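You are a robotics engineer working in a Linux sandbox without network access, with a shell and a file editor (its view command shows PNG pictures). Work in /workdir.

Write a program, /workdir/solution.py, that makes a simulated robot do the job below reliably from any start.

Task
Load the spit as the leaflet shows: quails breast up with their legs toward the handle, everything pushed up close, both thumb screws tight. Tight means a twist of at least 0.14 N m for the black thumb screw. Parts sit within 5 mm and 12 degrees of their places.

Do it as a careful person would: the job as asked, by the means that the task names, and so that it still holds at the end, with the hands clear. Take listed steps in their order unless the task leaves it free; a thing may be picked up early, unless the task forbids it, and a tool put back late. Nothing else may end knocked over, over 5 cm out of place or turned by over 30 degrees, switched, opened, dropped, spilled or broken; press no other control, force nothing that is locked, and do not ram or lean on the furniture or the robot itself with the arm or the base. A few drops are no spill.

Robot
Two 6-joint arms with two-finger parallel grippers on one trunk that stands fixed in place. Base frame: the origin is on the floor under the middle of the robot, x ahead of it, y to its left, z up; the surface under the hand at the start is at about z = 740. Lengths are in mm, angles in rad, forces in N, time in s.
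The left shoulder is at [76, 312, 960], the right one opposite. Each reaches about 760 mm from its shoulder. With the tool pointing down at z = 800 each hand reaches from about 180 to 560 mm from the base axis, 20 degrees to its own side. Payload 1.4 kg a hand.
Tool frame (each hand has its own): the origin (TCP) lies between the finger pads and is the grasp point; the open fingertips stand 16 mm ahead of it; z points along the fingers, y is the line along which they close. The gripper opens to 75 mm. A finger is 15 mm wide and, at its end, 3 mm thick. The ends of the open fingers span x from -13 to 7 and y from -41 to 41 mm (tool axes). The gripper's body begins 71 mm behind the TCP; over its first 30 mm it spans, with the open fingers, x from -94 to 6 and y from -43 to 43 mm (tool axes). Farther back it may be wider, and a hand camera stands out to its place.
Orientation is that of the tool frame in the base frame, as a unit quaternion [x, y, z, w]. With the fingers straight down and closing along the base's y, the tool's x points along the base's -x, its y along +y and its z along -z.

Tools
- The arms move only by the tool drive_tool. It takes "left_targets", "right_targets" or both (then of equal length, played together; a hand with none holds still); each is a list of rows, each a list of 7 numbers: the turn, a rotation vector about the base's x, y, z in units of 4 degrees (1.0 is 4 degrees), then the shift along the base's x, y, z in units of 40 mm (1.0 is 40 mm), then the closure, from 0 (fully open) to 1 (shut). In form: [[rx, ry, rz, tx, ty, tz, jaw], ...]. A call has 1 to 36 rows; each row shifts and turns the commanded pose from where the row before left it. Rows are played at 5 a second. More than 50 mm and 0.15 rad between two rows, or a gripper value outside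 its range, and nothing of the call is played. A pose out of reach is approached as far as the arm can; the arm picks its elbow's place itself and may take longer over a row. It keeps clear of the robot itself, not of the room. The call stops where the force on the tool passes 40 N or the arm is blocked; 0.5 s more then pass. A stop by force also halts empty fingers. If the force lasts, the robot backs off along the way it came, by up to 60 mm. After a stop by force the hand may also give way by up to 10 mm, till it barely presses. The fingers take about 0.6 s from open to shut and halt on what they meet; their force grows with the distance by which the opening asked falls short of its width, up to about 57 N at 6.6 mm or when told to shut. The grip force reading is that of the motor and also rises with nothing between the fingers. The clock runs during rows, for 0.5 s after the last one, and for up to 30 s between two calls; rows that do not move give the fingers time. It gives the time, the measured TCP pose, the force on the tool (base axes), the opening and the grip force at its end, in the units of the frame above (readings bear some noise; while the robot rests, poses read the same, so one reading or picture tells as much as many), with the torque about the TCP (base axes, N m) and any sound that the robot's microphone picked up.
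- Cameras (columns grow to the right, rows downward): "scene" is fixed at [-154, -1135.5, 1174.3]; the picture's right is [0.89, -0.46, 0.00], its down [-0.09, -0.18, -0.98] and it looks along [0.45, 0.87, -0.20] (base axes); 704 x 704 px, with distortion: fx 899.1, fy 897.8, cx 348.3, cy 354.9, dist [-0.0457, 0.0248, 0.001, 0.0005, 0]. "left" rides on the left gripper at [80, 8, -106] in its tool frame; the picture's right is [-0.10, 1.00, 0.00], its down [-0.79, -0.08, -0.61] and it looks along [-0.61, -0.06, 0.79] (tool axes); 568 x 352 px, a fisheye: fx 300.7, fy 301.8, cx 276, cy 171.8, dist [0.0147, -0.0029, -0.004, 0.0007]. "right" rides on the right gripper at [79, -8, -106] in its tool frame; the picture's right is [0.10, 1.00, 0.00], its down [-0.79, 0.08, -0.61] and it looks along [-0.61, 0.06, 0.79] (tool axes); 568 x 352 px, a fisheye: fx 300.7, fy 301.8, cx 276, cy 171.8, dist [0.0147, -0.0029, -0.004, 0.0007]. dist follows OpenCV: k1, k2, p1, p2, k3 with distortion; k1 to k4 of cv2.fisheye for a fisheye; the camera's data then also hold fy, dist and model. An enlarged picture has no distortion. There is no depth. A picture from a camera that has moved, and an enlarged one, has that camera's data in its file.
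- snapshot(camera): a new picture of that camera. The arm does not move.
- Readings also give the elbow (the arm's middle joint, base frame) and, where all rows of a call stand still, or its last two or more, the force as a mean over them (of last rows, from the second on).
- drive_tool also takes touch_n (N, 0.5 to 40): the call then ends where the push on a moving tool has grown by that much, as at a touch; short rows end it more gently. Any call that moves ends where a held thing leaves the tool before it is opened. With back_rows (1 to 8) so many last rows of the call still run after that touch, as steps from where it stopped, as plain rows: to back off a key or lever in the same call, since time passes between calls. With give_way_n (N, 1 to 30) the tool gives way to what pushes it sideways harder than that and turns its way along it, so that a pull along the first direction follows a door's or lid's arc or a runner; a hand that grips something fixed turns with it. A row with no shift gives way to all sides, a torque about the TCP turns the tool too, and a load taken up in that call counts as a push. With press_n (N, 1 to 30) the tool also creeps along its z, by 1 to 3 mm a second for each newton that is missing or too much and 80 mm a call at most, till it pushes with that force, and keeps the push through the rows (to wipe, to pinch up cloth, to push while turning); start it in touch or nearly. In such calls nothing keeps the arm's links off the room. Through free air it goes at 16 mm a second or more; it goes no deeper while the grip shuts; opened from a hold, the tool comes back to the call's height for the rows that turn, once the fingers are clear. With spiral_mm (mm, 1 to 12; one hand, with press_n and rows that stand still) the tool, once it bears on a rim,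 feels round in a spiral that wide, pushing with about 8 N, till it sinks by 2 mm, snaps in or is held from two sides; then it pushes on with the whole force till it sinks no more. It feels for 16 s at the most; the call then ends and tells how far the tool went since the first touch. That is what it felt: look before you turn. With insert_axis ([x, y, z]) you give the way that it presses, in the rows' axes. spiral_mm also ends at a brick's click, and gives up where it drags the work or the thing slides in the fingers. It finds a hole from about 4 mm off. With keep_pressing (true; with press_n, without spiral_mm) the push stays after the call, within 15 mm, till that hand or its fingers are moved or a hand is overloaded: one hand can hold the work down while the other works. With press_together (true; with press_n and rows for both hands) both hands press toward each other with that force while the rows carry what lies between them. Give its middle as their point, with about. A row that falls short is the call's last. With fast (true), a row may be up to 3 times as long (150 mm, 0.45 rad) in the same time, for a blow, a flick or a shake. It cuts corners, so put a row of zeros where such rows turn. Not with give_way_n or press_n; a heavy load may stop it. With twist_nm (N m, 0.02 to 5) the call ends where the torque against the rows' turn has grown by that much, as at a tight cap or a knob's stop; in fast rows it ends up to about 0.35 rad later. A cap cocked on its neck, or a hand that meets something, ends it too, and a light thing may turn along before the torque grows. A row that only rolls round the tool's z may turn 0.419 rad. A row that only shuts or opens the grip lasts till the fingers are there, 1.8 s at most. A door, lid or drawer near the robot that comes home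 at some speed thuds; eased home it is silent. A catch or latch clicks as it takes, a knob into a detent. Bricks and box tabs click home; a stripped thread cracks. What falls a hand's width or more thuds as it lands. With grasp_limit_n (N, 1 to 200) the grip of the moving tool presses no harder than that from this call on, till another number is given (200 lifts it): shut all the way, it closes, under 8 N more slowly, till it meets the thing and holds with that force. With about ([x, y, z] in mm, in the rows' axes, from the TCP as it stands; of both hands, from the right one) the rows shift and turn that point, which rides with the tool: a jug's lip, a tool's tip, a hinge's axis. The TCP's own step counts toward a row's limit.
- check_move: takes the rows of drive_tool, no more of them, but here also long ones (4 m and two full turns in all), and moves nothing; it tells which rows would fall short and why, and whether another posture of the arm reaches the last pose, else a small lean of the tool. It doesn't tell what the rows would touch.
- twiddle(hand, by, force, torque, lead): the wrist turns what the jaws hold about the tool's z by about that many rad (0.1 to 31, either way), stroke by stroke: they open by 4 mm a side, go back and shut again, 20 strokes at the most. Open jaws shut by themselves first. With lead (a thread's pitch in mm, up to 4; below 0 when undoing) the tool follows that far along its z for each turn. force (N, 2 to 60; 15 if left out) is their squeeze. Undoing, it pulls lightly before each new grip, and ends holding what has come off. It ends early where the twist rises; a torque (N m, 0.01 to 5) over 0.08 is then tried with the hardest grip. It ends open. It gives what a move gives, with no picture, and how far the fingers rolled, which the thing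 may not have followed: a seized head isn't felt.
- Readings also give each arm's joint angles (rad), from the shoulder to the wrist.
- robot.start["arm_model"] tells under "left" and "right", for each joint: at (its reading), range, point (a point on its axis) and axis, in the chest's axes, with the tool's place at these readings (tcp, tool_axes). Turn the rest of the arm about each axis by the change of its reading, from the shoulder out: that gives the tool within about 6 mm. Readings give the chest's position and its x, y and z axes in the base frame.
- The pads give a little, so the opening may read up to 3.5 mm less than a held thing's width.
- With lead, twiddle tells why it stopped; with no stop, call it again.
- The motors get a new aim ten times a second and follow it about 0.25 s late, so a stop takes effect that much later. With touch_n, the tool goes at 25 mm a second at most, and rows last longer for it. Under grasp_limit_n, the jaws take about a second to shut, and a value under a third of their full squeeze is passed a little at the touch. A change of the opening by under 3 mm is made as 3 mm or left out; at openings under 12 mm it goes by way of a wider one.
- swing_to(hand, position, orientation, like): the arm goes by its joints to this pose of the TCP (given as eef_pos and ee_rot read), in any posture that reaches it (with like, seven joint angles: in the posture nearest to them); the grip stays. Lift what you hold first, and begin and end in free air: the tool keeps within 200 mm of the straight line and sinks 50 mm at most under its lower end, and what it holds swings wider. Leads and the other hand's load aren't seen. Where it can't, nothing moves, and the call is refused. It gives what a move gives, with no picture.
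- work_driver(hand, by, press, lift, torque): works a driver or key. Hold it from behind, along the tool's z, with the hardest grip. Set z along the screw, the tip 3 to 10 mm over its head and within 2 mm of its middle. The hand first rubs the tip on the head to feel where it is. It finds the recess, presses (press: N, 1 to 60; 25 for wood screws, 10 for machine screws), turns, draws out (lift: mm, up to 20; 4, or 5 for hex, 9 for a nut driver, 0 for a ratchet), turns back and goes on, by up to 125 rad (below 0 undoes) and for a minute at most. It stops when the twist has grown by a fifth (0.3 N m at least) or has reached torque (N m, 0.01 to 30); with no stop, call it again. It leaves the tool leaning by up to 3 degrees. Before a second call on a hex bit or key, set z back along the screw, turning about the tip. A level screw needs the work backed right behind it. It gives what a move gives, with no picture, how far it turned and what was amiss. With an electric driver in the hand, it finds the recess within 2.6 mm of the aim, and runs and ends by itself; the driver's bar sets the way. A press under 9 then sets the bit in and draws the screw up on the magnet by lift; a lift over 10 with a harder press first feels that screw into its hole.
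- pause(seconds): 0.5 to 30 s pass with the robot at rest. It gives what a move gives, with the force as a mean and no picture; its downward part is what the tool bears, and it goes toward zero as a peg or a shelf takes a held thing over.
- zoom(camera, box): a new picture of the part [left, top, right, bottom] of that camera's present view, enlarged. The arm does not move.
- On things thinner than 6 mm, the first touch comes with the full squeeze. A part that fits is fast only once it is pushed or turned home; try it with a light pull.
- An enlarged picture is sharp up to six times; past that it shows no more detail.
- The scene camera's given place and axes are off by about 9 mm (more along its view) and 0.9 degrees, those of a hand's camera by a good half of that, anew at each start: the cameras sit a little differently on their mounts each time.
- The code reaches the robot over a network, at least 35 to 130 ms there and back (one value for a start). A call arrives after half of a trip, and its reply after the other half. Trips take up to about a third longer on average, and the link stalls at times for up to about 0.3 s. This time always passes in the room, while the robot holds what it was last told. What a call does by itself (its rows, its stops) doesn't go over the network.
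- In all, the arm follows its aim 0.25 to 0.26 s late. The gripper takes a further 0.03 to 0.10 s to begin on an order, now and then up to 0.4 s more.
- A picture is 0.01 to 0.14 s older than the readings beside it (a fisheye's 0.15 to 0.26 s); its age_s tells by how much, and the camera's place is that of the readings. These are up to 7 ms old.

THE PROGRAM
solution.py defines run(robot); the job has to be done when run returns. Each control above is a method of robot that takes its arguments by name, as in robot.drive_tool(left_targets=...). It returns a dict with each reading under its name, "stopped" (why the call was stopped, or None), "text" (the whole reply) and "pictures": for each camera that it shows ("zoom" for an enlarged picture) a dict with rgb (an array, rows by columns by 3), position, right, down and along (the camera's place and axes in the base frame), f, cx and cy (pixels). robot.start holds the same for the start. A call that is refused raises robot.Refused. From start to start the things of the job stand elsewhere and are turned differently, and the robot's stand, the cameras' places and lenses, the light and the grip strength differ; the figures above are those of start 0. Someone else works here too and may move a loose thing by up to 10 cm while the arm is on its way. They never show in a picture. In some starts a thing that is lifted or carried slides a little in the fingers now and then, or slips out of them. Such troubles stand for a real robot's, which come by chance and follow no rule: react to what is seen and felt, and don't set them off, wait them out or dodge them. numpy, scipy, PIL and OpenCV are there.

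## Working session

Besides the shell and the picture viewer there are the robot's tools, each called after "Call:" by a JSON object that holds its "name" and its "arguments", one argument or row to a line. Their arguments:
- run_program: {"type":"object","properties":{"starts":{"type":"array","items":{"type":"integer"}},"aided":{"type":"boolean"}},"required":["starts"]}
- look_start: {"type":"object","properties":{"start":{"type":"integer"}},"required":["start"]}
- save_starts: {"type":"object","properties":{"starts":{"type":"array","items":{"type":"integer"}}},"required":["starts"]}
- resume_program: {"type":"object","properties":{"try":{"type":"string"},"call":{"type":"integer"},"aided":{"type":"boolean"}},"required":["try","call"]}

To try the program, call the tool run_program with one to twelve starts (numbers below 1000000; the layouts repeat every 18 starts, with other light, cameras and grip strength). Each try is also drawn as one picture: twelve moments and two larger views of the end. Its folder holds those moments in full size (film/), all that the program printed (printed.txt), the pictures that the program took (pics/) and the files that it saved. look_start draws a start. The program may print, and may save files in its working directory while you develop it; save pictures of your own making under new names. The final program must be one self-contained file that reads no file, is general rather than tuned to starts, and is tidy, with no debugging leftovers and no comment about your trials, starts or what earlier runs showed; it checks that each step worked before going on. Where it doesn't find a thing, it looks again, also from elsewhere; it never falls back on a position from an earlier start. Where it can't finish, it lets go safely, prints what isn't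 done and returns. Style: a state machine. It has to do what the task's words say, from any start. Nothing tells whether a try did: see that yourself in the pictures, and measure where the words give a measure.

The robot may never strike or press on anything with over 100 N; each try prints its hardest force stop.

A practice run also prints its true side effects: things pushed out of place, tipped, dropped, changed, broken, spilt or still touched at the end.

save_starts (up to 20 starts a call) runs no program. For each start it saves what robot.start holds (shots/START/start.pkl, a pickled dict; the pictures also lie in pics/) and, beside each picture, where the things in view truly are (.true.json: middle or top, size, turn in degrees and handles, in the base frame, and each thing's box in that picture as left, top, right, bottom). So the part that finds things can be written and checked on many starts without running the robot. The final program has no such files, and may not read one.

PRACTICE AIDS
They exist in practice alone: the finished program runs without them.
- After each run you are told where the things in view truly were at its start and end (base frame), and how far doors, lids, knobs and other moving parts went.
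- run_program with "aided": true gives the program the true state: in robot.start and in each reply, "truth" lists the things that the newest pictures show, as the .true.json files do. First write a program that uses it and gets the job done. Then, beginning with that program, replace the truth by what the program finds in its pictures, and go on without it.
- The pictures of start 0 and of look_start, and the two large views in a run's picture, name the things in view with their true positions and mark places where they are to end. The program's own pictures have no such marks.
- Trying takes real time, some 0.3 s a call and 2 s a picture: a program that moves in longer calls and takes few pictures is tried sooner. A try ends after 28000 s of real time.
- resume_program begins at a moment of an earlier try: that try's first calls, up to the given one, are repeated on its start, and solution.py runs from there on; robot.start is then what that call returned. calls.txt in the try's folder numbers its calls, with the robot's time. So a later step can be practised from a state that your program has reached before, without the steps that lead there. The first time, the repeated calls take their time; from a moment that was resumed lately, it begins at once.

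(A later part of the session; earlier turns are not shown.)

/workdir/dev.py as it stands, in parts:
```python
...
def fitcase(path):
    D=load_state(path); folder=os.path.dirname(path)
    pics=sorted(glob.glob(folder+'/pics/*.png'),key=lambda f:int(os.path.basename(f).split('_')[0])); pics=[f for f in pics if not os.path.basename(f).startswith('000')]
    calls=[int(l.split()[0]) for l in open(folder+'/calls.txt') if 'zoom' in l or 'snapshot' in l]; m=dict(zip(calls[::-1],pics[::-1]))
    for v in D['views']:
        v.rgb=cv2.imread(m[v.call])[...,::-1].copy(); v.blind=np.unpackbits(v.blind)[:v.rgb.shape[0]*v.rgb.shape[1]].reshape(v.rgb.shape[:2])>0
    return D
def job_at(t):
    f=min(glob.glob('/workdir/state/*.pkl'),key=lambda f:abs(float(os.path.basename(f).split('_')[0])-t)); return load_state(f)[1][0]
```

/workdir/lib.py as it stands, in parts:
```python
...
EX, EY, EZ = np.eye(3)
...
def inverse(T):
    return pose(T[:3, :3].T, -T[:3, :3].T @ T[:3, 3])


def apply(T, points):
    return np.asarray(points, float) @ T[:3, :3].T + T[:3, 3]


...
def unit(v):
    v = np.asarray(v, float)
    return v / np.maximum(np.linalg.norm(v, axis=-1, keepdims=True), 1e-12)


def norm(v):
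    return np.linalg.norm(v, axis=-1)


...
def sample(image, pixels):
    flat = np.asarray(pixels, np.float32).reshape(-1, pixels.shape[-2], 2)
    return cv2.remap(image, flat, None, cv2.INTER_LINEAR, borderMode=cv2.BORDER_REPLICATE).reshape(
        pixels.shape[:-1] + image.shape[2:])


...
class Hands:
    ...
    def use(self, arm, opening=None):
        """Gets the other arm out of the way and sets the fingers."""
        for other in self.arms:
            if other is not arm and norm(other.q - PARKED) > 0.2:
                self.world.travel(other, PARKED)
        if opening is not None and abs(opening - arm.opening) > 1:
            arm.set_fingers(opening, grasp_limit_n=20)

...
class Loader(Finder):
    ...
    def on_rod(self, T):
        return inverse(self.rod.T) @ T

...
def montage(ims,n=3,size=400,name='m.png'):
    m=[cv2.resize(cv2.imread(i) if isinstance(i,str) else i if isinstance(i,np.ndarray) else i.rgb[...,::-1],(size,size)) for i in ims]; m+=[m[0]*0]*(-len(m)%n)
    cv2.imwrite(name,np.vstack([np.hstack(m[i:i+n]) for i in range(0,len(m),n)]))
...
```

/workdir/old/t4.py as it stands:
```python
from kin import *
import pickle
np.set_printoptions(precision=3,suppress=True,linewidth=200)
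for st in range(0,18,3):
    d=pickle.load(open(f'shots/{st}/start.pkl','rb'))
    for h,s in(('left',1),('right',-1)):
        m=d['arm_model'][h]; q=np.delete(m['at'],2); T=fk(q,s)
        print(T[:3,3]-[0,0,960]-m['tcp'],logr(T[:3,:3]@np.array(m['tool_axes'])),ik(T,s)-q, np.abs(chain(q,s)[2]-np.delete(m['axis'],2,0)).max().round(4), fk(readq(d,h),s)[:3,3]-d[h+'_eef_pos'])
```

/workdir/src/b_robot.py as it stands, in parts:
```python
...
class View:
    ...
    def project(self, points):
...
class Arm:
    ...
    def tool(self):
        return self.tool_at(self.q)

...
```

```bash
cd /workdir && cat src/m_job.py; cat dev.py layouts.py t4.py t7.py; ls runs/043_start7 | head -20; ls start0/pics
```

```text
# ---------------------------------------------------------------------------
# The job as a state machine: each state is a method that returns the next state
# ---------------------------------------------------------------------------
class Job(Screwer):
    def __init__(self, robot):
        super().__init__(robot)
        self.views = self.part = self.arm = self.flip = None
        self.screws = []

    @property
    def step(self):
        return LEAFLET_STEPS[len(self.loaded)] if len(self.loaded) < len(LEAFLET_STEPS) else None

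    @property
    def fork(self):
        """The end fork that gets the next screw."""
        return [thing for thing in self.loaded if thing.name == "end fork"][len(self.screws)]

    def loose(self, *names):
        return [thing for thing in self.world.named(*names) if thing not in self.loaded + self.screws]

    def finished_world(self):
        world = copy.copy(self.world)
        world.things = world.things + [Thing(step.name, kind_of(step.name).shape, self.slot(step.seat) @ step.flip)
                                       for step in LEAFLET_STEPS[len(self.loaded):]]
        return world

    def mounts_for(self, name):
        """The grips for the next part of a kind."""
        if name == "screw":
            world = self.finished_world()
            forks = [thing for thing in world.named("end fork") if thing.low[2] > TABLE + 40]
            return self.screw_mounts(world, max(forks, key=lambda fork: fork.place[1] * (-1 if self.screws else 1)))
        return self.rod_mounts(next(step for step in LEAFLET_STEPS[len(self.loaded):] if step.name == name))

    def transfer(self, thing, mounts):
        """Lays a part where, and how, it can be taken for the spit."""
        takes = sorted(itertools.islice(ways_to_take(self.world, self.arms, thing), 24), key=lambda take: take.cost)[:8]
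        if not takes:
            raise Trouble("no hand gets at the %s" % thing.name)
        take, T = plan_transfer(self.world, self.finished_world(), takes, thing, mounts)
        self.arm = take.arm
        self.lift(take.arm, thing, take.grip)
        self.put_down(take.arm, T)

    def on_spit(self, T):
        """Whether the part at work, at T, is on the rod or, for a screw, in its boss."""
        if self.part.name == "screw":
            return self.step is None and norm(apply(T, (SCREW_REACH - 4) * EX) - apply(self.fork.T, BOSS_TOP * EZ)) < 6
        s, *aside = self.on_rod(T)[:3, 3]
        return norm(aside) < 16 and s < self.length + kind_of(self.part.name).half - 8

    def free_hands(self):
        """Leaves what a hand holds on the spit, or lays it on the table, and draws the hand back."""
        for arm in self.arms:
            if not arm.in_step:
                arm.regain_aim()
            if arm.held and not self.on_spit(arm.held_pose):
                takes = [Take(0, arm, Grip(arm.grasp, arm.width, 0, 11))]
                self.put_down(arm, plan_transfer(self.world, self.world, takes, arm.held, self.mounts_for(arm.held.name))[1])
            elif arm.held:
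                self.let_go(arm, 12)
            elif self.world.arm_gap(arm, arm.q) < 10:
                arm.set_fingers(min(max(arm.opening, arm.width + 10), FULL_OPENING))
                arm.withdraw(-APPROACH * arm.tool[:3, 2])

    # -- states
    def survey(self):
        self.views = self.look_round()
        return "find_parts"

    def find_parts(self):
        self.take_stock(self.chart_table(self.views), trusting=True)
        self.views = None
        self.level()
        self.measure_rod()
        return "search" if self.lacking() else "clear"

    def search(self):
        self.look_again()
        if self.lacking():
            raise Missing("not found: " + ", ".join(self.lacking()))
        return "clear"

    def clear(self):
        """Moves the parts that the loaded spit would put out of reach."""
        later = self.finished_world()
        for thing in self.loose(*PARTS) if self.step else ():
            if thing.name != "bearing" and thing.gap(Thing("", ROD, shifted(self.rod.T, -60 * EZ)), 110.0) < 110:
                mounts = self.mounts_for(thing.name)
                takes = itertools.islice(ways_to_take(later, self.arms, thing), 12)
                if best_mount(later, thing, thing.T, mounts)[0] > 3 and not any(take.cost < 2.5 for take in takes):
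                    self.part = thing
                    self.observe(thing)
                    self.transfer(thing, mounts)
        return "fetch"

    def fetch(self):
        """Takes the next part with a grip that will do for the spit."""
        if len(self.screws) == 2:
            return "finish"
        name = self.step.name if self.step else "screw"
        mounts = self.mounts_for(name)
        if not mounts:
            raise Trouble("no hand can bring the %s to the spit" % name)
        self.part = part = min(self.loose(name), key=lambda thing: min(best_mount(self.world, thing, thing.T, mounts)[0], 5))
        for patience in (3.5, 4.5, np.inf, np.inf):
            self.observe(part)
            cost, mount = best_mount(self.world, part, part.T, mounts)
            if cost < patience:
                self.arm, self.flip = mount.arm, mount.flip
                self.lift(self.arm, part, mount.grip)
                self.check_hold(self.arm)
                return "mount" if self.step else "set_screw"
            self.transfer(part, mounts)
        raise Trouble("the %s does not come to lie within reach" % name)

    def mount(self):
        self.thread(self.arm, self.step, self.flip)
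        return "advance"

    def advance(self):
        """Takes the held part as far along the rod as this hand can."""
        step, arm = self.step, self.arm
        if step.name != "handle":
            arrives = self.carry(arm, step, self.flip)
            if arrives and step.entry:
                self.mate(arm, step, self.flip)
            elif step.entry:
                self.centre(arm, self.flip)
        self.let_go(arm, 6 if step.entry == 20 else 22)
        return "inspect"

    def inspect(self):
        """Looks where the part sits on the rod and decides what it still needs."""
        step = self.step
        short = self.measure_on_rod(self.part)[0, 3] - step.seat
        if short < 2.5:
            self.loaded.append(self.part)
            return "fetch"
        if step.entry and (short > 12 or step.name == "quail"):
            self.arm = self.regrip(self.part, step, self.flip)
            self.centre(self.arm, self.flip)
            return "advance"
        self.push_home(self.part, step, self.flip)
        return "inspect"

    def set_screw(self):
        self.insert(self.arm, self.fork, self.flip)
        self.let_go(self.arm, 14)
        return "turn_screw"

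    def turn_screw(self):
        self.measure_screw(self.part, self.fork)
        if not self.tighten(self.part, self.fork):
            raise Trouble("the screw does not get tight")
        if self.measure_screw(self.part, self.fork) < LEAD_IN + THREAD_TRAVEL - 1.5:
            raise Trouble("the screw is not all the way in")
        self.screws.append(self.part)
        return "fetch"

    def recover(self):
        """After a trouble: frees the hands and finds out what has become of the part at work."""
        if self.rod is None or self.views:
            return "survey"
        self.free_hands()
        part = self.part
        if part not in self.loose(*PARTS):
            return "search" if self.lacking() else "clear"
        try:
            if not self.on_spit(part.T):
                part.put(shifted(part.T, min(TABLE + 15 - part.low[2], 0) * EZ))
                self.observe(part, 3)
                return "clear"
            if self.step:
                self.measure_on_rod(part, 40)
                return "inspect"
            self.measure_screw(part, self.fork)
            return "turn_screw"
        except Missing:
            self.world.things.remove(part)
            self.look_near(part.place)
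            return "search" if self.lacking() else "clear"

    def finish(self):
        for arm in self.arms:
            self.world.travel(arm, PARKED)
        return None
import os; os.environ.setdefault('OMP_NUM_THREADS','1')
from lib import *
import pickle,mont,sys,time
np.set_printoptions(precision=1,suppress=True,linewidth=220)
def V(d):
    v=View.__new__(View); v.__dict__.update(d); v._slopes={}; v.maps={}; return v
def tri(eyes,rays):
    A=np.eye(3)-rays[:,:,None]*rays[:,None,:]
    p=np.linalg.solve(A.sum(0),(A@eyes[...,None]).sum(0))[:,0]
    return p,norm((A@(p-eyes)[...,None])[...,0])
def load(run): return pickle.load(open(f'/workdir/runs/{run}/out.pkl','rb'))
def ip(u): return tuple(int(round(x)) for x in u)
class Fake: pass
def arms_of(D):
    rb=Fake(); rb.start=D['start']; arms=[Arm(rb,'left',1),Arm(rb,'right',-1)]
    for a in arms: a.calibration=D['cal'][a.name]
    return arms
def draw(v,items,scale=1):
    im=cv2.resize(v.rgb[...,::-1],None,fx=scale,fy=scale,interpolation=cv2.INTER_CUBIC)
    for shape,T in items:
        p,u,n=edges_in_view(shape,T,v)
        for a in u: cv2.circle(im,ip((a+.5)*scale*8-4),8,(0,0,255),-1,cv2.LINE_AA,3)
    return im
def flat(p,yaw): return pose(turn([0,0,yaw]),p)
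def yawof(T): return np.degrees(np.arctan2(T[1,0],T[0,0]))
def fit_each(shape,T,vs,spread):
    """fit per view shifts by moving each camera sideways"""
    out=[]
    for v in vs:
        Ti,f=fit(shape,T,[v],[1e-3]*3+[6,6,6],spans=(6,6,4,2.5,1.5,1,.8),view_slack=.01)
        d=Ti[:3,3]-T[:3,3]; ray=unit(T[:3,3]-v.eye); out.append(((d-ray*(d@ray)),d@ray,f))
    return out
def edge_score(shape,T,vs):
    tot=0;n=0
    for v in vs:
        Ti,_=fit(shape,T,[v],[.01]*3+[2,2,2],spans=(1.5,.8,.6),view_slack=.01)
        p,u,nn=edges_in_view(shape,Ti,v); s=v.scale(T[:3,3]); o,c=edge_offsets(v,u,nn,1.0*s)
        tot+=(c*np.exp(-(o/s/.35)**2)).sum(); n+=len(o)
    return tot/n
def tune(make,p,sets,step=.5,rounds=2):
    p=dict(p); sc=lambda p:np.mean([edge_score(make(**p),T,vs) for T,vs in sets]); best=sc(p)
    for r in range(rounds):
        for k in p:
            for s in (step,-step):
                while True:
                    q=dict(p); q[k]+=s; v=sc(q)
                    if v<=best: break
                    p,best=q,v
        print(round(best,3),p,flush=True); step/=2
    return p

import glob
def fitcase(path):
    D=load_state(path); folder=os.path.dirname(path)
    pics=sorted(glob.glob(folder+'/pics/*.png'),key=lambda f:int(os.path.basename(f).split('_')[0])); pics=[f for f in pics if not os.path.basename(f).startswith('000')]
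    calls=[int(l.split()[0]) for l in open(folder+'/calls.txt') if 'zoom' in l or 'snapshot' in l]; m=dict(zip(calls[::-1],pics[::-1]))
    for v in D['views']:
        v.rgb=cv2.imread(m[v.call])[...,::-1].copy(); v.blind=np.unpackbits(v.blind)[:v.rgb.shape[0]*v.rgb.shape[1]].reshape(v.rgb.shape[:2])>0
    return D
def job_at(t):
    f=min(glob.glob('/workdir/state/*.pkl'),key=lambda f:abs(float(os.path.basename(f).split('_')[0])-t)); return load_state(f)[1][0]
from dev import *
import json,glob
class A:
    def __init__(s,name,side): s.name=name; s.side=side; s.base=np.eye(4); s.offsets=np.zeros(6); s.held=None; s.width=75
    reach=Arm.reach; tool_at=Arm.tool_at
def truth_of(s):
    seen={}
    return pickle.load(open(f'/workdir/surveys/seen.pkl','rb'))[s]
def job0(s): return pickle.load(open('/workdir/surveys/furniture.pkl','rb'))[s]['collar']
def layout(s,off=(0,0,0)):
    job=Loader.__new__(Loader); job.arms=[A('left',1),A('right',-1)]; W=job.world=World(); job.loaded=[]; job.length=451.
    T=truth_of(s); tr=lambda n:[t for t in T if n in t['name']]
    def add(name,shape,t,yaw=0,loc=(0,0,0)):
        th=Thing(name,shape,flat(np.array(t['centre'])+off,deg(t['yaw']+yaw))@pose(None,loc)); W.things.append(th); return th
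    add('bearing',BEARING,tr('bearing')[0])
    for t in tr('end fork'): add('end fork',END_FORK,t,0,(-17.5,0,-5))
    for t in tr('double'): add('double fork',DOUBLE_FORK,t)
    for t in tr('raw quail'): add('quail',QUAIL,t,0,(0,0,-5.5))
    for t in tr('handle'): add('handle',HANDLE,t)
    for t in tr('black'):
        J=load_state(f'/workdir/surveys/job{s}.pkl'); P=np.array(t['centre'])-job0(s)+J.rod.place; m=min(J.world.named('screw'),key=lambda k:norm(k.place-P))
        R=m.T[:3,:3] if norm(m.place-P)<50 else turn(np.pi/2*EY); W.things.append(Thing('screw',SCREW,pose(R,t['centre'])@pose(None,(-13.5,0,0))))
    qs=tr('raw quail'); add('tray',TRAY,tr('tray')[0] if tr('tray') else dict(centre=np.mean([q['centre'] for q in qs],0)-[0,0,24],yaw=np.mean([q['yaw'] for q in qs])-1)); h=add('holder',HOLDER,tr('holder')[0])
    F=pickle.load(open('/workdir/surveys/furniture.pkl','rb'))[s]; c=F['collar']+[0,0,1]; W.things.append(Thing('leaflet',LEAFLET,F['leaflet'])); W.border=F['border']
    S=flat(np.array(c)+off,deg(-90)); job.rod=Thing('rod',ROD,S); W.things+=[Thing('stand',STAND,S),job.rod]
    return job
from layouts import *
# survey safety and planning times
low=1e9
for a,b in zip(SURVEY_JOINTS,SURVEY_JOINTS[1:]):
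    for s in np.linspace(0,1,6):
        ps=hand_at(forward(a+(b-a)*s,1),75); low=min(low,min(p.low[2] for p in ps))
print('lowest',low)
for s in map(int,sys.argv[1:]):
    j0=layout(s); job=Job.__new__(Job); job.__dict__.update(j0.__dict__); job.screws=[]
    later=job.finished_world()
    for t in job.loose(*PARTS):
        t0=time.time(); m=job.mounts_for(t.name); t1=time.time()
        c=best_mount(later,t,t.T,m)[0]; takes=list(itertools.islice(ways_to_take(job.world,job.arms,t),24)); t2=time.time()
        out=''
        if c>3 and takes:
            takes=sorted(takes,key=lambda k:k.cost)[:8]
            try: k,T=plan_transfer(job.world,later,takes,t,m); out='-> %s c%.1f'%(T[:2,3],best_mount(later,t,T,m)[0])
            except Trouble as e: out=str(e)
        print(s,t.name,t.place[:2],'mounts',len(m),'c%.1f'%c,'takes',len(takes),'%.1f'%min([k.cost for k in takes],default=99),out,'t %.1f %.1f %.1f'%(t1-t0,t2-t1,time.time()-t2),flush=True)
from layouts import *
for s in (12,13,2,14,17):
    job=layout(s); R=job.arms[1]; print('layout',s,job.rod.place)
    for way in (1,-1):
        for lean in (-.3,0,.3,.6):
            ok=[]
            for roll in np.arange(0,1.1,.05):
                g=grip(turn(roll*EX)@EY*-way,turn(roll*EX)@turn(lean*EY)@-EZ,7,56,0,(0,0,4))
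                ok.append(all(R.reach(backed(job.slot(x)@g.T,b),.07) is not None for x in (411,460,520) for b in (0,25)))
            print('  way',way,'lean',lean,'rolls',[round(float(r),2) for r in np.arange(0,1.1,.05)[ok][[0,-1]]] if any(ok) else None,end=';')
        print()
calls.txt
f0259_fit_at_spot_be.pkl
f0259_observe.jpg
f0259_observe_be.pkl
f0269_fit_at_spot_be.pkl
f0269_observe.jpg
f0269_observe_be.pkl
f0284_fit_at_spot.jpg
f0284_fit_at_spot_be.pkl
f0293_fit_at_spot_be.pkl
f0302_fit_at_spot.jpg
f0302_fit_at_spot_be.pkl
f0310_observe.jpg
f0310_observe_be.pkl
f0315_take.jpg
f0315_take_be.pkl
f0321_check_hold.jpg
f0321_check_hold_be.pkl
f0326_check_hold.jpg
f0326_check_hold_be.pkl
000_left.json
000_left.png
000_right.json
000_right.png
000_scene.json
000_scene.png
```

View /workdir/start0/pics/000_scene.png

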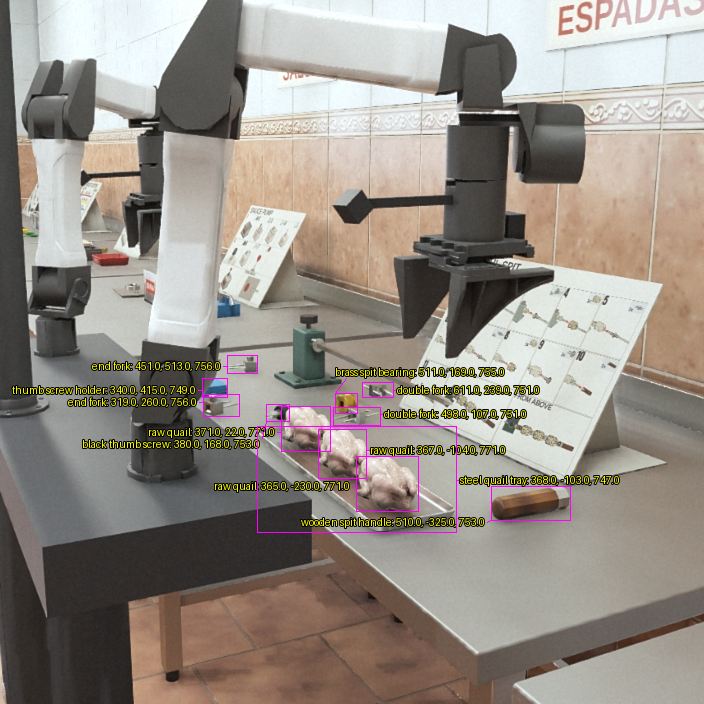

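```bash
cd /workdir && ls runs/043_start7/*.png runs/043_start7/film | head -30; sed -n 1,400p runs/043_start7/log.txt | cut -c1-210 | tail -n 130
```

```text
runs/043_start7/film.png

runs/043_start7/film:
00_0s.png
01_38s.png
02_83s.png
03_157s.png
04_228s.png
05_364s.png
06_528s.png
07_823s.png
08_962s.png
09_1124s.png
10_1390s.png
11_1578s.png
 546   slide right 27.3/28.0 r[0.0 0.6 0.2] d[-3.0 0.2 -1.0] 54.2
 551   slide right 55.6/56.0 r[-0.1 0.5 -0.1] d[-1.8 0.2 0.0] 54.2
 552 CHECK advance (64s) call 552 t 1066.7
 552 STATE advance quail
 554   check_hold quail 0.54 [536.0 -73.8 816.9] y-89.8 r[0.1 0.2 -0.1] d[0.3 -0.1 0.0] TRUE [538, -71, 826] y-90 t1
 554   rod_error [0.7 0.0 -2.0]
 562 CHECK inspect (19s) call 562 t 1076.4
 562 STATE inspect quail
 568   rod_error [-1.6 -0.0 1.0]
 568   rod_error [-1.1 -0.0 -1.8]
 568   measure_on_rod quail 0.59 [538.2 -68.8 816.6] y-89.0 r[0.7 0.3 0.7] d[-5.6 0.4 0.3] TRUE [540, -72, 824] y-90 t0
 568   on rod quail [410.3 0.7 -2.4] x[57.3 0.6 -0.1] z[0.1 -0.6 57.3]
 568   best_reach left [3.1 -1.8 6.2] x[-54.7 10.9 -13.0] z[16.9 35.3 -41.9] from 410 to 87 goal 87 0.6s
 572   take quail 0.46 [541.5 -74.3 817.3] y-89.8 r[0.1 0.0 -0.8] d[5.6 3.2 0.7] TRUE [540, -72, 824] y-90 t0
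 575   took left quail 56.4 [3.1 -1.8 6.2] x[-54.7 10.9 -13.0] z[16.9 35.3 -41.9]
 577   check_hold quail 0.53 [540.1 -72.9 816.1] y-88.3 r[-0.5 -0.3 1.9] d[-1.7 -0.8 -0.2] TRUE [544, -71, 824] y-88 t3
 577   rod_error [-0.0 -0.0 -0.0]
 583 CHECK advance (65s) call 583 t 1118.4
 583 STATE advance quail
 593   slide left 275.7/274.4 r[-0.2 1.5 0.6] d[-2.6 -0.0 -2.2] 56.4
 596   check_hold quail 0.56 [529.5 207.5 817.3] y-89.7 r[0.4 -0.3 -0.3] d[0.1 -0.1 0.3] TRUE [536, 209, 825] y-89 t4
 596   rod_error [-0.0 -0.0 0.0]
 605   slide left 21.7/22.0 r[0.2 0.0 0.0] d[0.8 0.0 -0.6] 56.4
 615   slide left 20.3/27.0 r[-0.4 0.4 -0.6] d[-1.5 -0.5 -0.9] 56.4
 617   check_hold quail 0.51 [533.7 249.5 818.8] y-90.4 r[0.2 0.0 -0.2] d[-0.3 0.0 0.2] TRUE [539, 247, 826] y-91 t4
 617   rod_error [0.0 0.0 0.0]
 625 CHECK inspect (116s) call 625 t 1170.9
 625 STATE inspect quail
 631   rod_error [-0.5 0.0 -2.2]
 631   rod_error [0.1 0.0 0.1]
 631   measure_on_rod quail 0.31 [539.5 248.9 818.0] y-86.5 r[0.0 0.0 3.0] d[-0.9 6.0 0.3] TRUE [546, 246, 824] y-88 t20
 631   on rod quail [92.6 4.3 -1.5] x[57.2 3.0 0.1] z[-0.1 0.6 57.3]
 632 CHECK fetch (13s) call 632 t 1182.5
 632 STATE fetch double fork
 638   observe double fork 0.78 [473.9 255.7 750.8] y45.4 r[0.4 0.8 -0.0] d[-0.0 0.2 0.1] TRUE [480, 255, 751] y45 t0
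 638   best_mount inf double fork [473.9 255.7 750.8]
 638   transfer left c1.5 [-3.4 0.9 11.6] x[55.1 14.7 5.2] z[7.3 -7.4 -56.3] to [400.0 45.0 751.0] x[-57.3 0.0 0.0] z[0.0 0.0 57.3] 1.2s
 642   take double fork 0.75 [473.3 257.7 750.4] y45.3 r[-0.3 -0.0 -0.1] d[1.0 1.8 -0.5] TRUE [480, 255, 751] y45 t0
 646   took left double fork 27.4 [-3.4 0.9 11.6] x[55.1 14.7 5.2] z[7.3 -7.4 -56.3]
 658   slide left 7.1/9.0 r[-0.1 -0.1 0.1] d[1.3 -0.6 0.0] 27.4
 667   observe double fork 0.76 [403.8 43.2 751.9] y-164.9 r[-0.1 0.5 15.0] d[-2.5 1.2 1.0] TRUE [408, 43, 751] y-166 t0
 667   best_mount 0.4 double fork [403.8 43.2 751.9]
 672   take double fork 0.73 [402.6 42.4 751.9] y-166.5 r[-0.1 -0.1 -1.6] d[1.4 0.5 0.1] TRUE [408, 43, 751] y-166 t0
 680   took right double fork 13.3 [-0.0 11.4 20.5] x[-0.0 52.3 -23.4] z[0.0 -23.4 -52.3]
 683   check_hold double fork 0.69 [393.7 36.4 763.6] y-166.1 r[-0.2 0.0 0.0] d[1.3 -0.3 -0.3] TRUE [399, 37, 762] y-166 t2
 684 CHECK mount (147s) call 684 t 1272.0
 684 STATE mount double fork
 690   check_hold double fork 0.67 [539.2 -121.0 818.4] y90.4 r[-0.2 -0.1 0.2] d[-0.2 0.0 -1.0] TRUE [542, -122, 819] y90 t3
 690   rod_error [-2.8 -0.0 1.6]
 697   slide right 28.8/28.0 r[0.1 -0.6 -0.2] d[1.3 0.0 -0.2] 13.3
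 699   slide right 14.9/16.0 r[0.1 -0.6 -0.5] d[1.4 0.0 -0.9] 13.3
 700 CHECK advance (41s) call 700 t 1295.5
 700 STATE advance double fork
 703   slide right 79.2/76.0 r[0.5 -0.2 0.0] d[-1.0 -0.0 1.5] 13.3
 705   check_hold double fork 0.54 [537.2 5.0 821.3] y90.4 r[-0.4 0.4 0.0] d[0.0 -1.2 0.7] TRUE [540, 3, 820] y90 t3
 705   check_hold double fork 0.57 [537.9 5.0 820.4] y90.4 r[17.3 -0.2 -0.0] d[0.0 4.8 -3.0] TRUE [540, 3, 820] y90 t3
 705   rod_error [0.6 0.0 0.8]
 708 CHECK inspect (21s) call 708 t 1307.0
 708 STATE inspect double fork
 715   rod_error [-1.3 -0.0 0.6]
 715   rod_error [-1.0 -0.0 0.4]
 715   measure_on_rod double fork 0.64 [537.0 1.8 821.1] y89.9 r[2.2 0.1 -0.5] d[-3.2 0.2 -0.2] TRUE [540, 3, 819] y89 t0
 715   on rod double fork [339.7 0.1 2.0] x[-57.3 0.5 0.1] z[0.1 1.6 57.3]
 715   best_reach left [0.0 -16.7 18.3] x[0.0 -45.3 -35.1] z[0.0 35.1 -45.3] from 340 to 141 goal 141 0.1s
 719   take double fork 0.68 [531.2 4.5 821.0] y90.5 r[-0.1 0.2 0.6] d[2.8 5.8 -0.3] TRUE [540, 3, 819] y89 t0
 726   took left double fork 13.1 [-0.0 16.7 18.3] x[-0.0 45.3 -35.1] z[0.0 -35.1 -45.3]
 728   check_hold double fork 0.54 [532.4 2.6 820.6] y89.7 r[-1.1 -0.3 -0.6] d[0.0 -0.7 -0.5] TRUE [540, 2, 819] y91 t0
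 728   check_hold double fork 0.70 [524.9 2.6 819.2] y90.2 r[44.8 -0.2 0.0] d[0.1 12.8 -2.7] TRUE [540, 2, 819] y91 t0
 728   rod_error [-0.5 -0.0 -0.1]
 735   check_hold double fork 0.66 [528.4 5.8 816.2] y89.8 r[0.7 0.3 -0.2] d[-0.6 -0.4 -1.3] TRUE [540, 2, 820] y90 t9
 735   rod_error [-0.1 0.0 -1.0]
 741 CHECK advance (97s) call 741 t 1363.5
 741 STATE advance double fork
 750   slide left 142.6/141.4 r[0.3 1.4 -0.7] d[-6.3 -1.6 -1.1] 13.3
 753   check_hold double fork 0.62 [528.5 147.9 818.5] y79.7 r[-0.4 -0.1 -0.1] d[0.1 -0.5 1.1] TRUE [540, 144, 820] y83 t3
 753   rod_error [-0.1 0.0 -1.4]
 763   slide left -17.4/19.0 r[-0.2 0.4 -0.7] d[-5.9 -0.1 -0.4] 13.3
 766   check_hold double fork 0.66 [530.4 148.8 818.3] y80.2 r[0.0 -1.2 0.2] d[0.3 -0.9 -0.3] TRUE [540, 145, 820] y83 t2
 766   rod_error [-2.1 -0.0 -0.9]
 776   slide left -15.4/19.0 r[-0.4 0.3 -0.5] d[-2.9 -0.3 -1.0] 13.3
 779   check_hold double fork 0.64 [531.2 152.4 817.3] y82.2 r[0.3 -0.3 -0.7] d[0.1 -1.0 -0.7] TRUE [540, 148, 820] y85 t3
 779   rod_error [2.7 0.0 -1.7]
 789   slide left -12.7/19.0 r[-0.0 0.6 -1.2] d[-5.7 -0.2 -0.8] 13.3
 792   check_hold double fork 0.54 [531.5 152.8 817.4] y81.1 r[-0.0 -0.7 0.3] d[-0.4 -0.1 0.2] TRUE [540, 149, 820] y83 t3
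 792   check_hold double fork 0.58 [533.8 153.0 817.3] y80.9 r[18.0 1.4 -0.2] d[-0.0 3.8 -4.5] TRUE [540, 149, 820] y83 t3
 792   rod_error [-1.9 -0.0 -1.5]
 803   slide left -13.2/19.0 r[-0.3 0.2 -0.8] d[-2.3 -0.3 -1.0] 13.3
 806   check_hold double fork 0.65 [532.4 157.2 818.3] y85.1 r[-0.0 0.4 0.1] d[-0.2 0.0 -0.1] TRUE [540, 153, 820] y87 t4
 806   rod_error [-0.1 0.0 -0.7]
 816   slide left -9.2/19.0 r[0.1 0.5 -0.7] d[-2.8 -0.5 -0.8] 13.3
 816 TROUBLE Trouble('the tines do not go into the quail') ['advance', 'mate']
 817 CHECK recover (211s) call 817 t 1454.8
 817 STATE recover double fork
 826   rod_error [-1.2 -0.0 -0.8]
 826   rod_error [-1.9 -0.0 1.9]
 826   measure_on_rod double fork 0.47 [533.0 168.2 817.8] y85.4 r[1.1 0.3 -1.8] d[9.6 0.3 -0.0] TRUE [540, 167, 819] y83 t0
 826   on rod double fork [173.2 -2.8 -1.7] x[-57.1 5.1 -0.2] z[-0.1 1.6 57.3]
 827 CHECK inspect (22s) call 827 t 1470.8
 827 STATE inspect double fork
 833   rod_error [-2.1 -0.0 0.1]
 833   rod_error [-1.0 -0.0 1.9]
 833   measure_on_rod double fork 0.48 [533.6 168.2 817.8] y82.6 r[-1.5 -0.4 -2.8] d[0.1 -0.6 0.1] TRUE [540, 167, 819] y83 t0
 833   on rod double fork [173.2 -2.2 -1.6] x[-56.8 7.8 0.1] z[0.1 0.0 57.3]
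 833   best_reach left [0.0 -13.9 19.3] x[0.0 -49.1 -29.5] z[0.0 29.5 -49.1] from 173 to 141 goal 141 0.0s
 837   take double fork 0.68 [538.0 167.8 818.3] y83.3 r[-0.6 0.0 0.8] d[0.2 -4.4 0.5] TRUE [540, 167, 819] y83 t0
 844   took left double fork 13.3 [-0.0 13.9 19.3] x[-0.0 49.1 -29.5] z[0.0 -29.5 -49.1]
 846   check_hold double fork 0.49 [537.7 168.8 817.9] y83.5 r[-0.5 0.4 0.0] d[0.6 1.7 -0.9] TRUE [540, 169, 819] y84 t1
 846   check_hold double fork 0.62 [533.0 169.4 813.7] y83.5 r[46.3 1.1 -0.0] d[0.7 13.8 -5.0] TRUE [540, 169, 819] y84 t1
 846   rod_error [1.7 0.0 -0.7]
 853   check_hold double fork 0.65 [535.2 170.5 816.2] y90.1 r[2.8 -0.2 -0.5] d[-0.1 -0.6 0.6] TRUE [540, 169, 820] y90 t9
 853   rod_error [-0.3 -0.0 -0.1]
 859 CHECK advance (86s) call 859 t 1514.6
 859 STATE advance double fork
 862   check_hold double fork 0.64 [536.1 168.8 818.3] y84.2 r[0.4 0.4 -0.1] d[-0.3 0.0 -0.3] TRUE [540, 169, 820] y87 t5
 862   rod_error [-2.7 -0.0 0.5]
 872   slide left 2.7/19.0 r[-0.5 -0.5 -0.1] d[2.5 -0.3 -0.7] 13.3
 875   check_hold double fork 0.65 [536.7 169.3 819.0] y84.0 r[0.1 -0.2 0.3] d[-0.3 -0.0 -0.2] TRUE [540, 170, 820] y85 t1
 875   rod_error [0.0 0.0 -0.1]
 885   slide left 1.0/19.0 r[-0.5 0.0 -0.6] d[-0.1 -1.0 -1.0] 13.3
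 888   check_hold double fork 0.70 [536.0 167.4 819.0] y84.4 r[2.4 -0.1 -0.2] d[-0.1 -0.6 0.5] TRUE [540, 168, 821] y86 t0
 888   rod_error [-0.2 0.0 -0.8]
 894   slide left 2.0/19.0 r[-0.5 -0.1 -0.7] d[0.3 -1.0 0.2] 13.3
 897   check_hold double fork 0.72 [535.9 166.0 819.3] y82.9 r[0.2 0.1 -0.2] d[-0.1 0.0 0.1] TRUE [540, 168, 820] y85 t3
 897   rod_error [-2.4 -0.0 -0.3]
 908   slide left 2.4/19.0 r[-1.5 -0.7 -1.3] d[2.8 -0.9 1.5] 13.3
 911   check_hold double fork 0.70 [536.7 167.2 820.4] y87.3 r[0.2 -0.3 -0.5] d[-0.2 -0.6 -0.2] TRUE [539, 168, 821] y90 t1
 911   rod_error [-0.5 -0.0 0.0]
 921   slide left 1.4/19.0 r[-0.5 -0.3 -0.3] d[0.7 -0.1 0.3] 13.3
 921 TROUBLE Trouble('the tines do not go into the quail') ['advance', 'mate']
 921 SPENT 1982 {'drive_tool': array([479.0, 1622.2, 75567.2]), 'pause': array([108.0, 221.9, 9557.6]), 'zoom': array([77.0, 91.5, 0.0]), 'snapshot': array([5.0, 6.6, 0.0])}
```

```bash
cd /workdir && cat t6.py; ls runs/043_start7/*check_hold*.jpg | tr '\n' ' '; sed -n 1,400p runs/043_start7/log.txt | cut -c1-190 | head -n 62; python3 - <<'E'
from dev import *
ims=[]
for c in ('0538','0554','0577','0596','0617','0753'):
    f=sorted(glob.glob('runs/043_start7/f%s*check_hold*.pkl'%c))
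    if not f: continue
    D=fitcase(f[0]); ims.append(D['views'][0].rgb[...,::-1].copy()); print(c,ims[-1].shape)
montage(ims,3,520,'v/a.png')
E
```

```text
from layouts import *
job=job_at(1118.4); ims=[]
for c in (554,577,596,617):
    D=fitcase('runs/043_start7/f%04d_check_hold_qu.pkl'%c); v=D['views'][0]; s=min(job.on_rod(D['T'])[0,3],job.length-30)
    covers=job.loaded+[Thing('quail',QUAIL,D['T'])]
    piece = Shape([[square(max(-s, -110), 4, 4), square(min(job.length - POINT_LENGTH - s, 110), 4, 4)]])
    v.screens=[Thing("", Shape([block(thing.shape.low, thing.shape.high)], spacing=50), thing.T) if thing.name == "quail" else thing for thing in covers]
    T,f=search(piece,[job.slot(s)],grid([0,4,2],1.0)@job.rod.T[:3,:3].T,[v],(0.01,0.003,0.003,0.01,1.5,1.5),spans=(1.5,1.2,.8),view_slack=.05)
    print(c,f,T[:3,3]-job.slot(s)[:3,3],len(edges_in_view(piece,T,v)[0]),v.rgb.shape); ims.append(overlay(v,[(piece,T)]))
montage(ims,2,600,'v/m.png')
runs/043_start7/f0321_check_hold.jpg runs/043_start7/f0326_check_hold.jpg runs/043_start7/f0438_check_hold.jpg runs/043_start7/f0445_check_hold.jpg runs/043_start7/f0530_check_hold.jpg runs/043_start7/f0536_check_hold.jpg runs/043_start7/f0554_check_hold.jpg runs/043_start7/f0577_check_hold.jpg runs/043_start7/f0596_check_hold.jpg runs/043_start7/f0617_check_hold.jpg runs/043_start7/f0683_check_hold.jpg runs/043_start7/f0690_check_hold.jpg runs/043_start7/f0705_check_hold.jpg runs/043_start7/f0728_check_hold.jpg runs/043_start7/f0735_check_hold.jpg runs/043_start7/f0753_check_hold.jpg runs/043_start7/f0766_check_hold.jpg runs/043_start7/f0779_check_hold.jpg runs/043_start7/f0792_check_hold.jpg runs/043_start7/f0806_check_hold.jpg runs/043_start7/f0846_check_hold.jpg runs/043_start7/f0853_check_hold.jpg runs/043_start7/f0862_check_hold.jpg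 runs/043_start7/f0875_check_hold.jpg runs/043_start7/f0888_check_hold.jpg runs/043_start7/f0897_check_hold.jpg runs/043_start7/f0911_check_hold.jpg  252 STATE fetch bearing
 259   observe bearing 0.02 [312.2 133.2 755.6] y-101.3 r[-0.4 0.4 -14.2] d[-0.3 0.4 0.4] TRUE [322, 66, 755] y93 t0
 259 TROUBLE Missing('the bearing is not where it was') ['fetch', 'observe']
 260 CHECK recover (25s) call 260 t 536.3
 260 STATE recover bearing
 269   observe bearing 0.02 [311.8 130.9 751.8] y-101.6 r[0.3 0.4 -14.5] d[1.9 -0.1 -3.5] TRUE [322, 66, 755] y93 t0
 284   identify 5 [320.0 66.0] 1 0.69 0.69 bearing [317.1 65.7 754.3]
 284   fit_at_spot bearing 0.38 [454.3 387.2 747.4] y54.9 r[0.3 -0.1 -4.0] d[-4.5 -0.0 1.8] TRUE [322, 66, 755] y93 t0
 284   identify 3 [462.0 408.0] 1 0.38 0.38 bearing [454.3 387.2 747.4]
 284   identify 3 [504.0 366.0] 1 0.23 0.23 bearing [504.6 363.8 754.5]
 284   fit_at_spot bearing 0.37 [491.6 339.1 766.7] y4.0 r[-1.0 0.2 -9.6] d[1.3 -1.6 1.1] TRUE [322, 66, 755] y93 t0
 284   identify 3 [496.0 322.0] 1 0.37 0.37 bearing [491.6 339.1 766.7]
 284   fit_at_spot bearing 0.42 [465.0 -35.6 755.4] y167.9 r[-0.1 0.1 6.2] d[-0.4 1.1 0.2] TRUE [322, 66, 755] y93 t0
 284   identify 2 [476.0 -42.0] 1 0.42 0.42 bearing [465.0 -35.6 755.4]
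 284   fit_at_spot bearing 0.40 [420.4 579.7 766.0] y-83.7 r[0.6 -0.1 -8.9] d[-9.0 1.4 -0.6] TRUE [322, 66, 755] y93 t0
 284   fit_at_spot bearing 0.92 [697.0 295.4 746.8] y-66.7 r[-0.0 0.1 -5.9] d[-1.8 -5.4 -4.0] TRUE [322, 66, 755] y93 t0
 284   identify 1 [686.0 316.0] 1 0.92 0.92 bearing [697.0 295.4 746.8]
 284   fit_at_spot bearing 0.40 [377.7 -266.3 761.5] y116.9 r[0.5 -0.2 -3.6] d[4.5 0.5 1.6] TRUE [322, 66, 755] y93 t0
 284   identify 3 [364.0 -268.0] 1 0.40 0.40 bearing [377.7 -266.3 761.5]
 284   identify 3 [518.0 448.0] 1 0.26 0.26 bearing [506.7 426.1 739.3]
 284   fit_at_spot bearing 0.39 [456.7 349.3 754.5] y-111.2 r[-0.6 -0.5 7.0] d[-3.7 -0.9 -0.7] TRUE [322, 66, 755] y93 t0
 284   identify 3 [474.0 326.0] 1 0.00 0.00 bearing [456.7 349.3 754.5]
 293   identify 3 [697.0 295.4] 1 0.06 0.06 bearing [703.5 290.4 754.4]
 302   fit_at_spot bearing 0.83 [317.0 65.7 756.2] y93.2 r[-0.2 0.0 0.0] d[-0.0 -0.0 -0.0] TRUE [322, 66, 755] y93 t0
 302   identify 3 [317.1 65.7] 1 0.83 0.83 bearing [317.0 65.7 756.2]
 303 CHECK clear (134s) call 303 t 619.7
 303 STATE clear bearing
 303   best_mount 1.5 quail [399.6 -209.5 765.3]
 303   best_mount 0.9 handle [595.5 -268.2 753.6]
 303   best_mount inf screw [444.7 455.7 752.9]
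 303   best_mount inf end fork [445.7 371.5 750.3]
 303   best_mount inf double fork [474.0 255.6 750.7]
 303   best_mount inf double fork [462.0 145.5 751.0]
 303   best_mount 1.4 quail [426.3 -86.9 765.8]
 304 CHECK fetch (1s) call 304 t 621.8
 304 STATE fetch bearing
 310   observe bearing 0.88 [316.7 65.5 756.9] y93.4 r[-0.3 -0.3 0.2] d[-0.2 0.3 0.7] TRUE [322, 66, 755] y93 t0
 310   best_mount 0.5 bearing [316.7 65.5 756.9]
 315   take bearing 0.88 [316.6 66.3 756.5] y93.0 r[0.0 0.0 -0.4] d[0.8 0.1 -0.4] TRUE [322, 66, 755] y93 t0
 318   took right bearing 23.6 [-0.0 8.7 21.4] x[-0.0 54.7 -16.9] z[0.0 -16.9 -54.7]
 321   check_hold bearing 0.78 [314.0 61.1 766.6] y93.4 r[0.1 0.2 0.3] d[0.9 -0.2 -0.5] TRUE [318, 61, 765] y93 t2
 322 CHECK mount (45s) call 322 t 654.3
 322 STATE mount bearing
 326   check_hold bearing 0.80 [537.4 -126.4 818.3] y90.8 r[0.1 -0.1 0.1] d[0.1 -0.2 -0.2] TRUE [539, -128, 819] y90 t0
 326   rod_error [1.0 0.0 0.1]
 332   slide right 27.8/28.0 r[0.0 0.1 0.2] d[-0.6 -0.0 0.2] 23.6
 334   slide right 22.6/21.0 r[0.2 -0.1 0.4] d[-0.6 -0.0 0.1] 23.6
 335 CHECK advance (36s) call 335 t 672.1
 335 STATE advance bearing
 336   slide right 29.4/28.0 r[0.3 -0.0 0.2] d[-0.6 -0.0 -0.0] 23.6
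 339 CHECK inspect (10s) call 339 t 678.5
 339 STATE inspect bearing
 346   rod_error [0.8 0.0 1.0]
 346   rod_error [-1.0 -0.0 1.0]
 346   measure_on_rod bearing 0.87 [536.7 -42.9 818.7] y90.4 r[-0.5 -0.0 -0.1] d[-0.8 0.0 -0.3] TRUE [540, -44, 819] y90 t0
 346   on rod bearing [384.3 -0.6 -0.3] x[-57.3 -0.0 0.3] z[0.3 -0.5 57.3]
 346   best_reach left [18.7 -24.4 11.7] x[0.0 -28.5 -49.7] z[-12.5 48.5 -27.8] from 393 to 3 goal 3 0.2s
 380   slide left 385.5/390.3 r[-0.4 0.6 -0.5] d[-1.5 -0.8 -4.8] 0.0
 383 CHECK inspect (154s) call 383 t 768.7
 383 STATE inspect bearing
 390   rod_error [0.1 0.0 0.1]
 390   rod_error [-0.1 -0.0 -0.0]
0554 (568, 568, 3)
0577 (568, 568, 3)
0596 (568, 568, 3)
0617 (568, 568, 3)
0753 (568, 568, 3)
```

View /workdir/v/a.png

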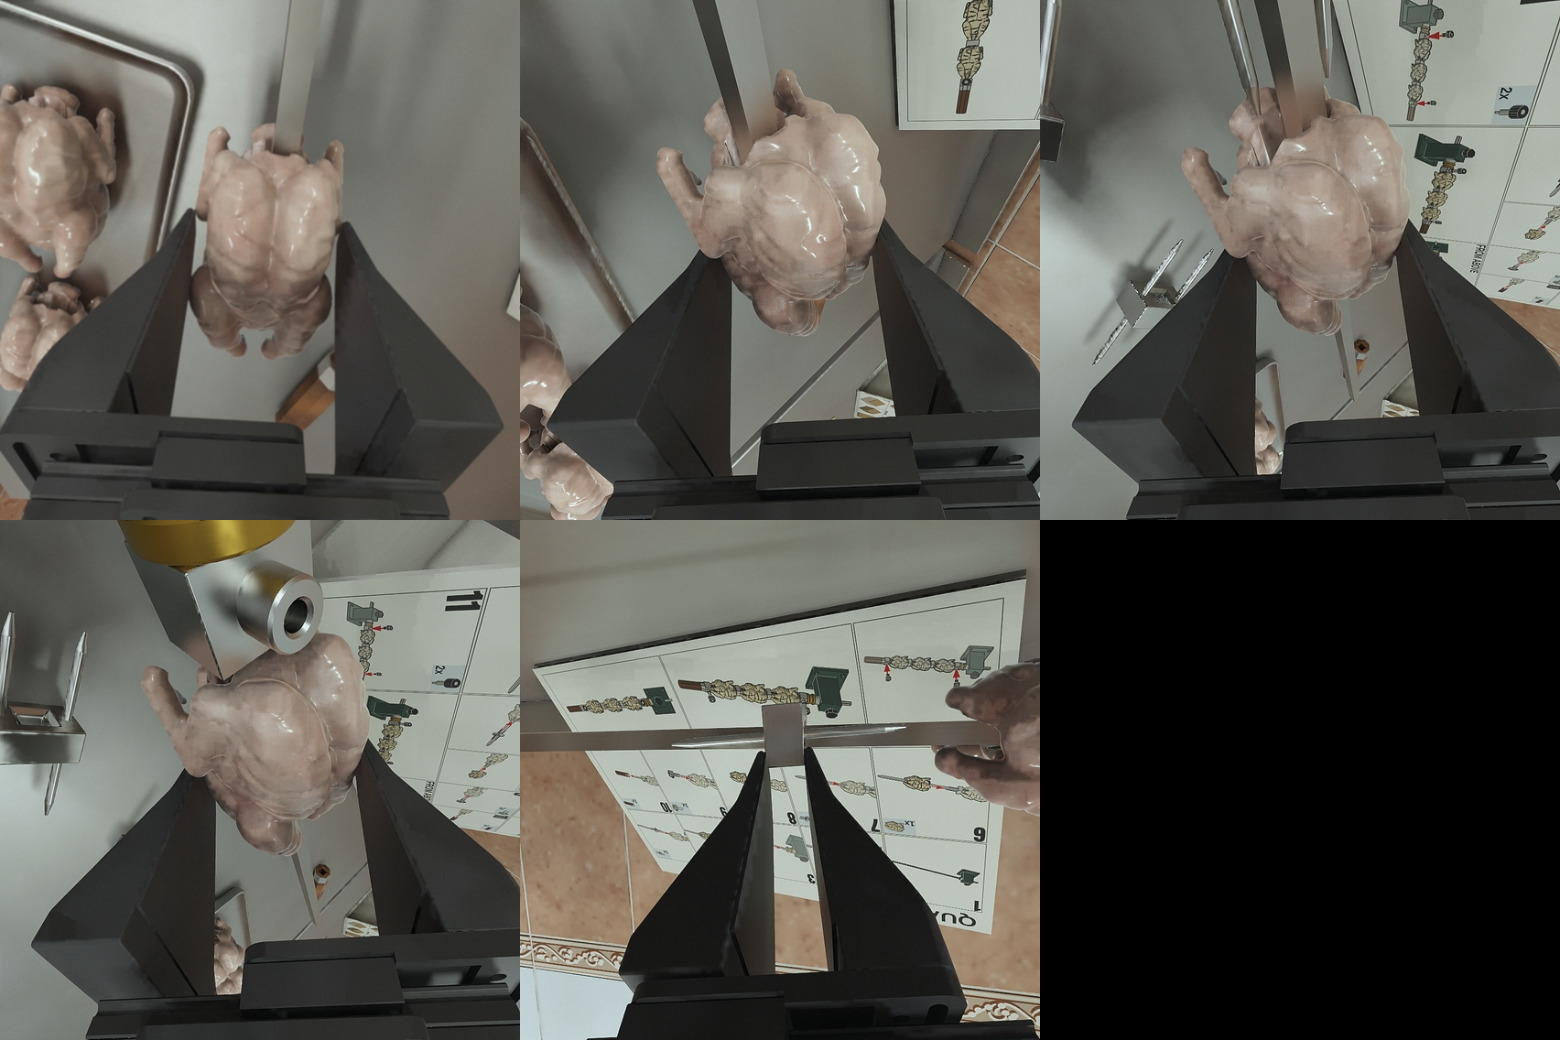

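```bash
cd /workdir && cat > t8.py <<'E'
from layouts import *
import matplotlib; matplotlib.use('Agg')
E
python3 -c "import matplotlib" 2>&1 | tail -1
cat > t8.py <<'E'
from layouts import *
job=job_at(1118.4); ims=[]
for c in (536,554,577,596):
    D=fitcase('runs/043_start7/f%04d_check_hold_qu.pkl'%c); v=D['views'][0]; s=job.on_rod(D['T'])[0,3]
    e=apply(inverse(job.rod.T),v.eye); m=unit([0,-e[1],-e[2]]); n=np.cross(EX,m)
    ss=np.arange(s-110,s+10,.25); a=np.arange(-16,16,.1)
    P=apply(job.rod.T,ss[:,None,None]*EX+a[None,:,None]*n)
    im=sample(v.rgb,v.project(P))[...,::-1].copy()
    for cy,cz in((4,4),(4,-4),(-4,4),(-4,-4)):
        cc=np.array([0,cy,cz]); x=(cc@n)*norm(e[1:])/(norm(e[1:])+cc@m); cv2.line(im,(int((x+16)*10),0),(int((x+16)*10),25),(0,0,255),1)
    print(c,'s',s,'eye',e,'n',n,D['truth'],D['T'][:3,3]); ims.append(im)
cv2.imwrite('v/a.png',np.hstack(ims))
E
python3 t8.py
```

```text
ModuleNotFoundError: No module named 'matplotlib'
536 s 505.8692506377355 eye [449.3  -5.3 132.4] n [-0.  1.  0.] TRUE [540, -165, 820] y-90 t18 [ 538.8 -164.4  810.1]
554 s 415.2799938306388 eye [321.3  -8.2 117.7] n [-0.   1.   0.1] TRUE [538, -71, 826] y-90 t1 [536.  -73.8 816.9]
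577 s 414.382002800143 eye [319.3 -38.   64. ] n [-0.   0.9  0.5] TRUE [544, -71, 824] y-88 t3 [540.1 -72.9 816.1]
596 s 133.87196214677763 eye [ 37.2 -43.1  64.2] n [-0.   0.8  0.6] TRUE [536, 209, 825] y-89 t4 [529.5 207.5 817.3]
```

View /workdir/v/a.png

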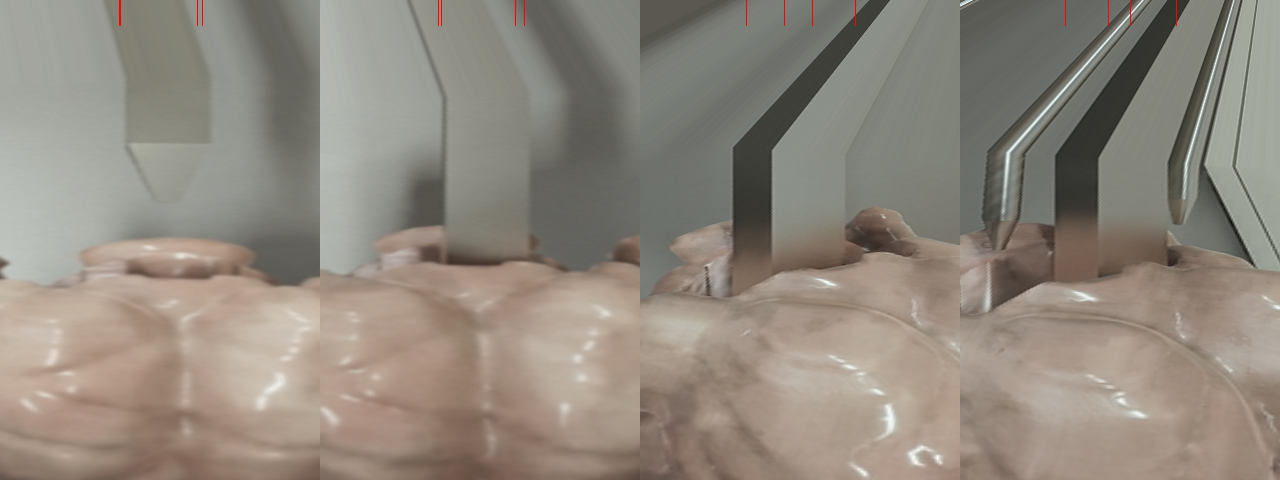

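```bash
cd /workdir && grep -E '^ *(61[0-9]|62[0-6]) ' runs/043_start7/calls.txt | cut -c1-420; ls runs/043_start7 | grep -v '^f0' ; cat runs/043_start7/printed.txt | tail -5; python3 - <<'E'
from dev import *
job=job_at(1118.4); print(job.rod.T, job.length)
for t in (1118.4,1170.9):
    j=job_at(t); a=j.arms[0]; print(t,(a.lag*1e3).round(0),(a.aim-a.motors)*1e3,a.tool[:3,3],j.part.T[:3,3],j.part.T[:3,2]*57.3)
E
```

```text
610 1154.6 s drive_tool
611 1155.6 s drive_tool
612 1156.7 s drive_tool
613 1157.9 s drive_tool
614 1159.1 s drive_tool
615 1160.2 s drive_tool
616 1161.6 s pause
617 1161.7 s zoom
618 1162.8 s drive_tool
619 1163.8 s drive_tool
620 1164.7 s drive_tool
621 1165.7 s drive_tool
622 1166.7 s drive_tool
623 1167.6 s drive_tool
624 1169.8 s drive_tool
625 1170.9 s pause
626 1172.9 s drive_tool
calls.txt
film
film.png
log.txt
pics
printed.txt
solution.py
TROUBLE fetch the bearing is not where it was
TROUBLE advance the tines do not go into the quail
TROUBLE advance the tines do not go into the quail
loaded 3 screws 0
[[  0.    1.    0.  534.5]
 [ -1.    0.   -0.  341.4]
 [ -0.   -0.    1.  819.8]
 [  0.    0.    0.    1. ]] 446.77372969307
1118.4 [[  7.  40.   0.  40.  18.   9.]
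 [ -7. -38. -40.  -1. -24. -20.]] [ -6.2 -38.   -0.1  39.6  17.5   8.8] [535.3 -76.4 823.6] [538.2 -68.8 816.6] [-0.6 -0.2 57.3]
1170.9 [[  0.  29.   6.  41.  38.   7.]
 [ -9. -27. -36. -41. -14. -24.]] [ -8.6 -26.5   6.3  41.9 -13.8 -23.6] [523.9 256.1 869.3] [533.5 247.9 817.8] [ 0.6  0.  57.3]
```

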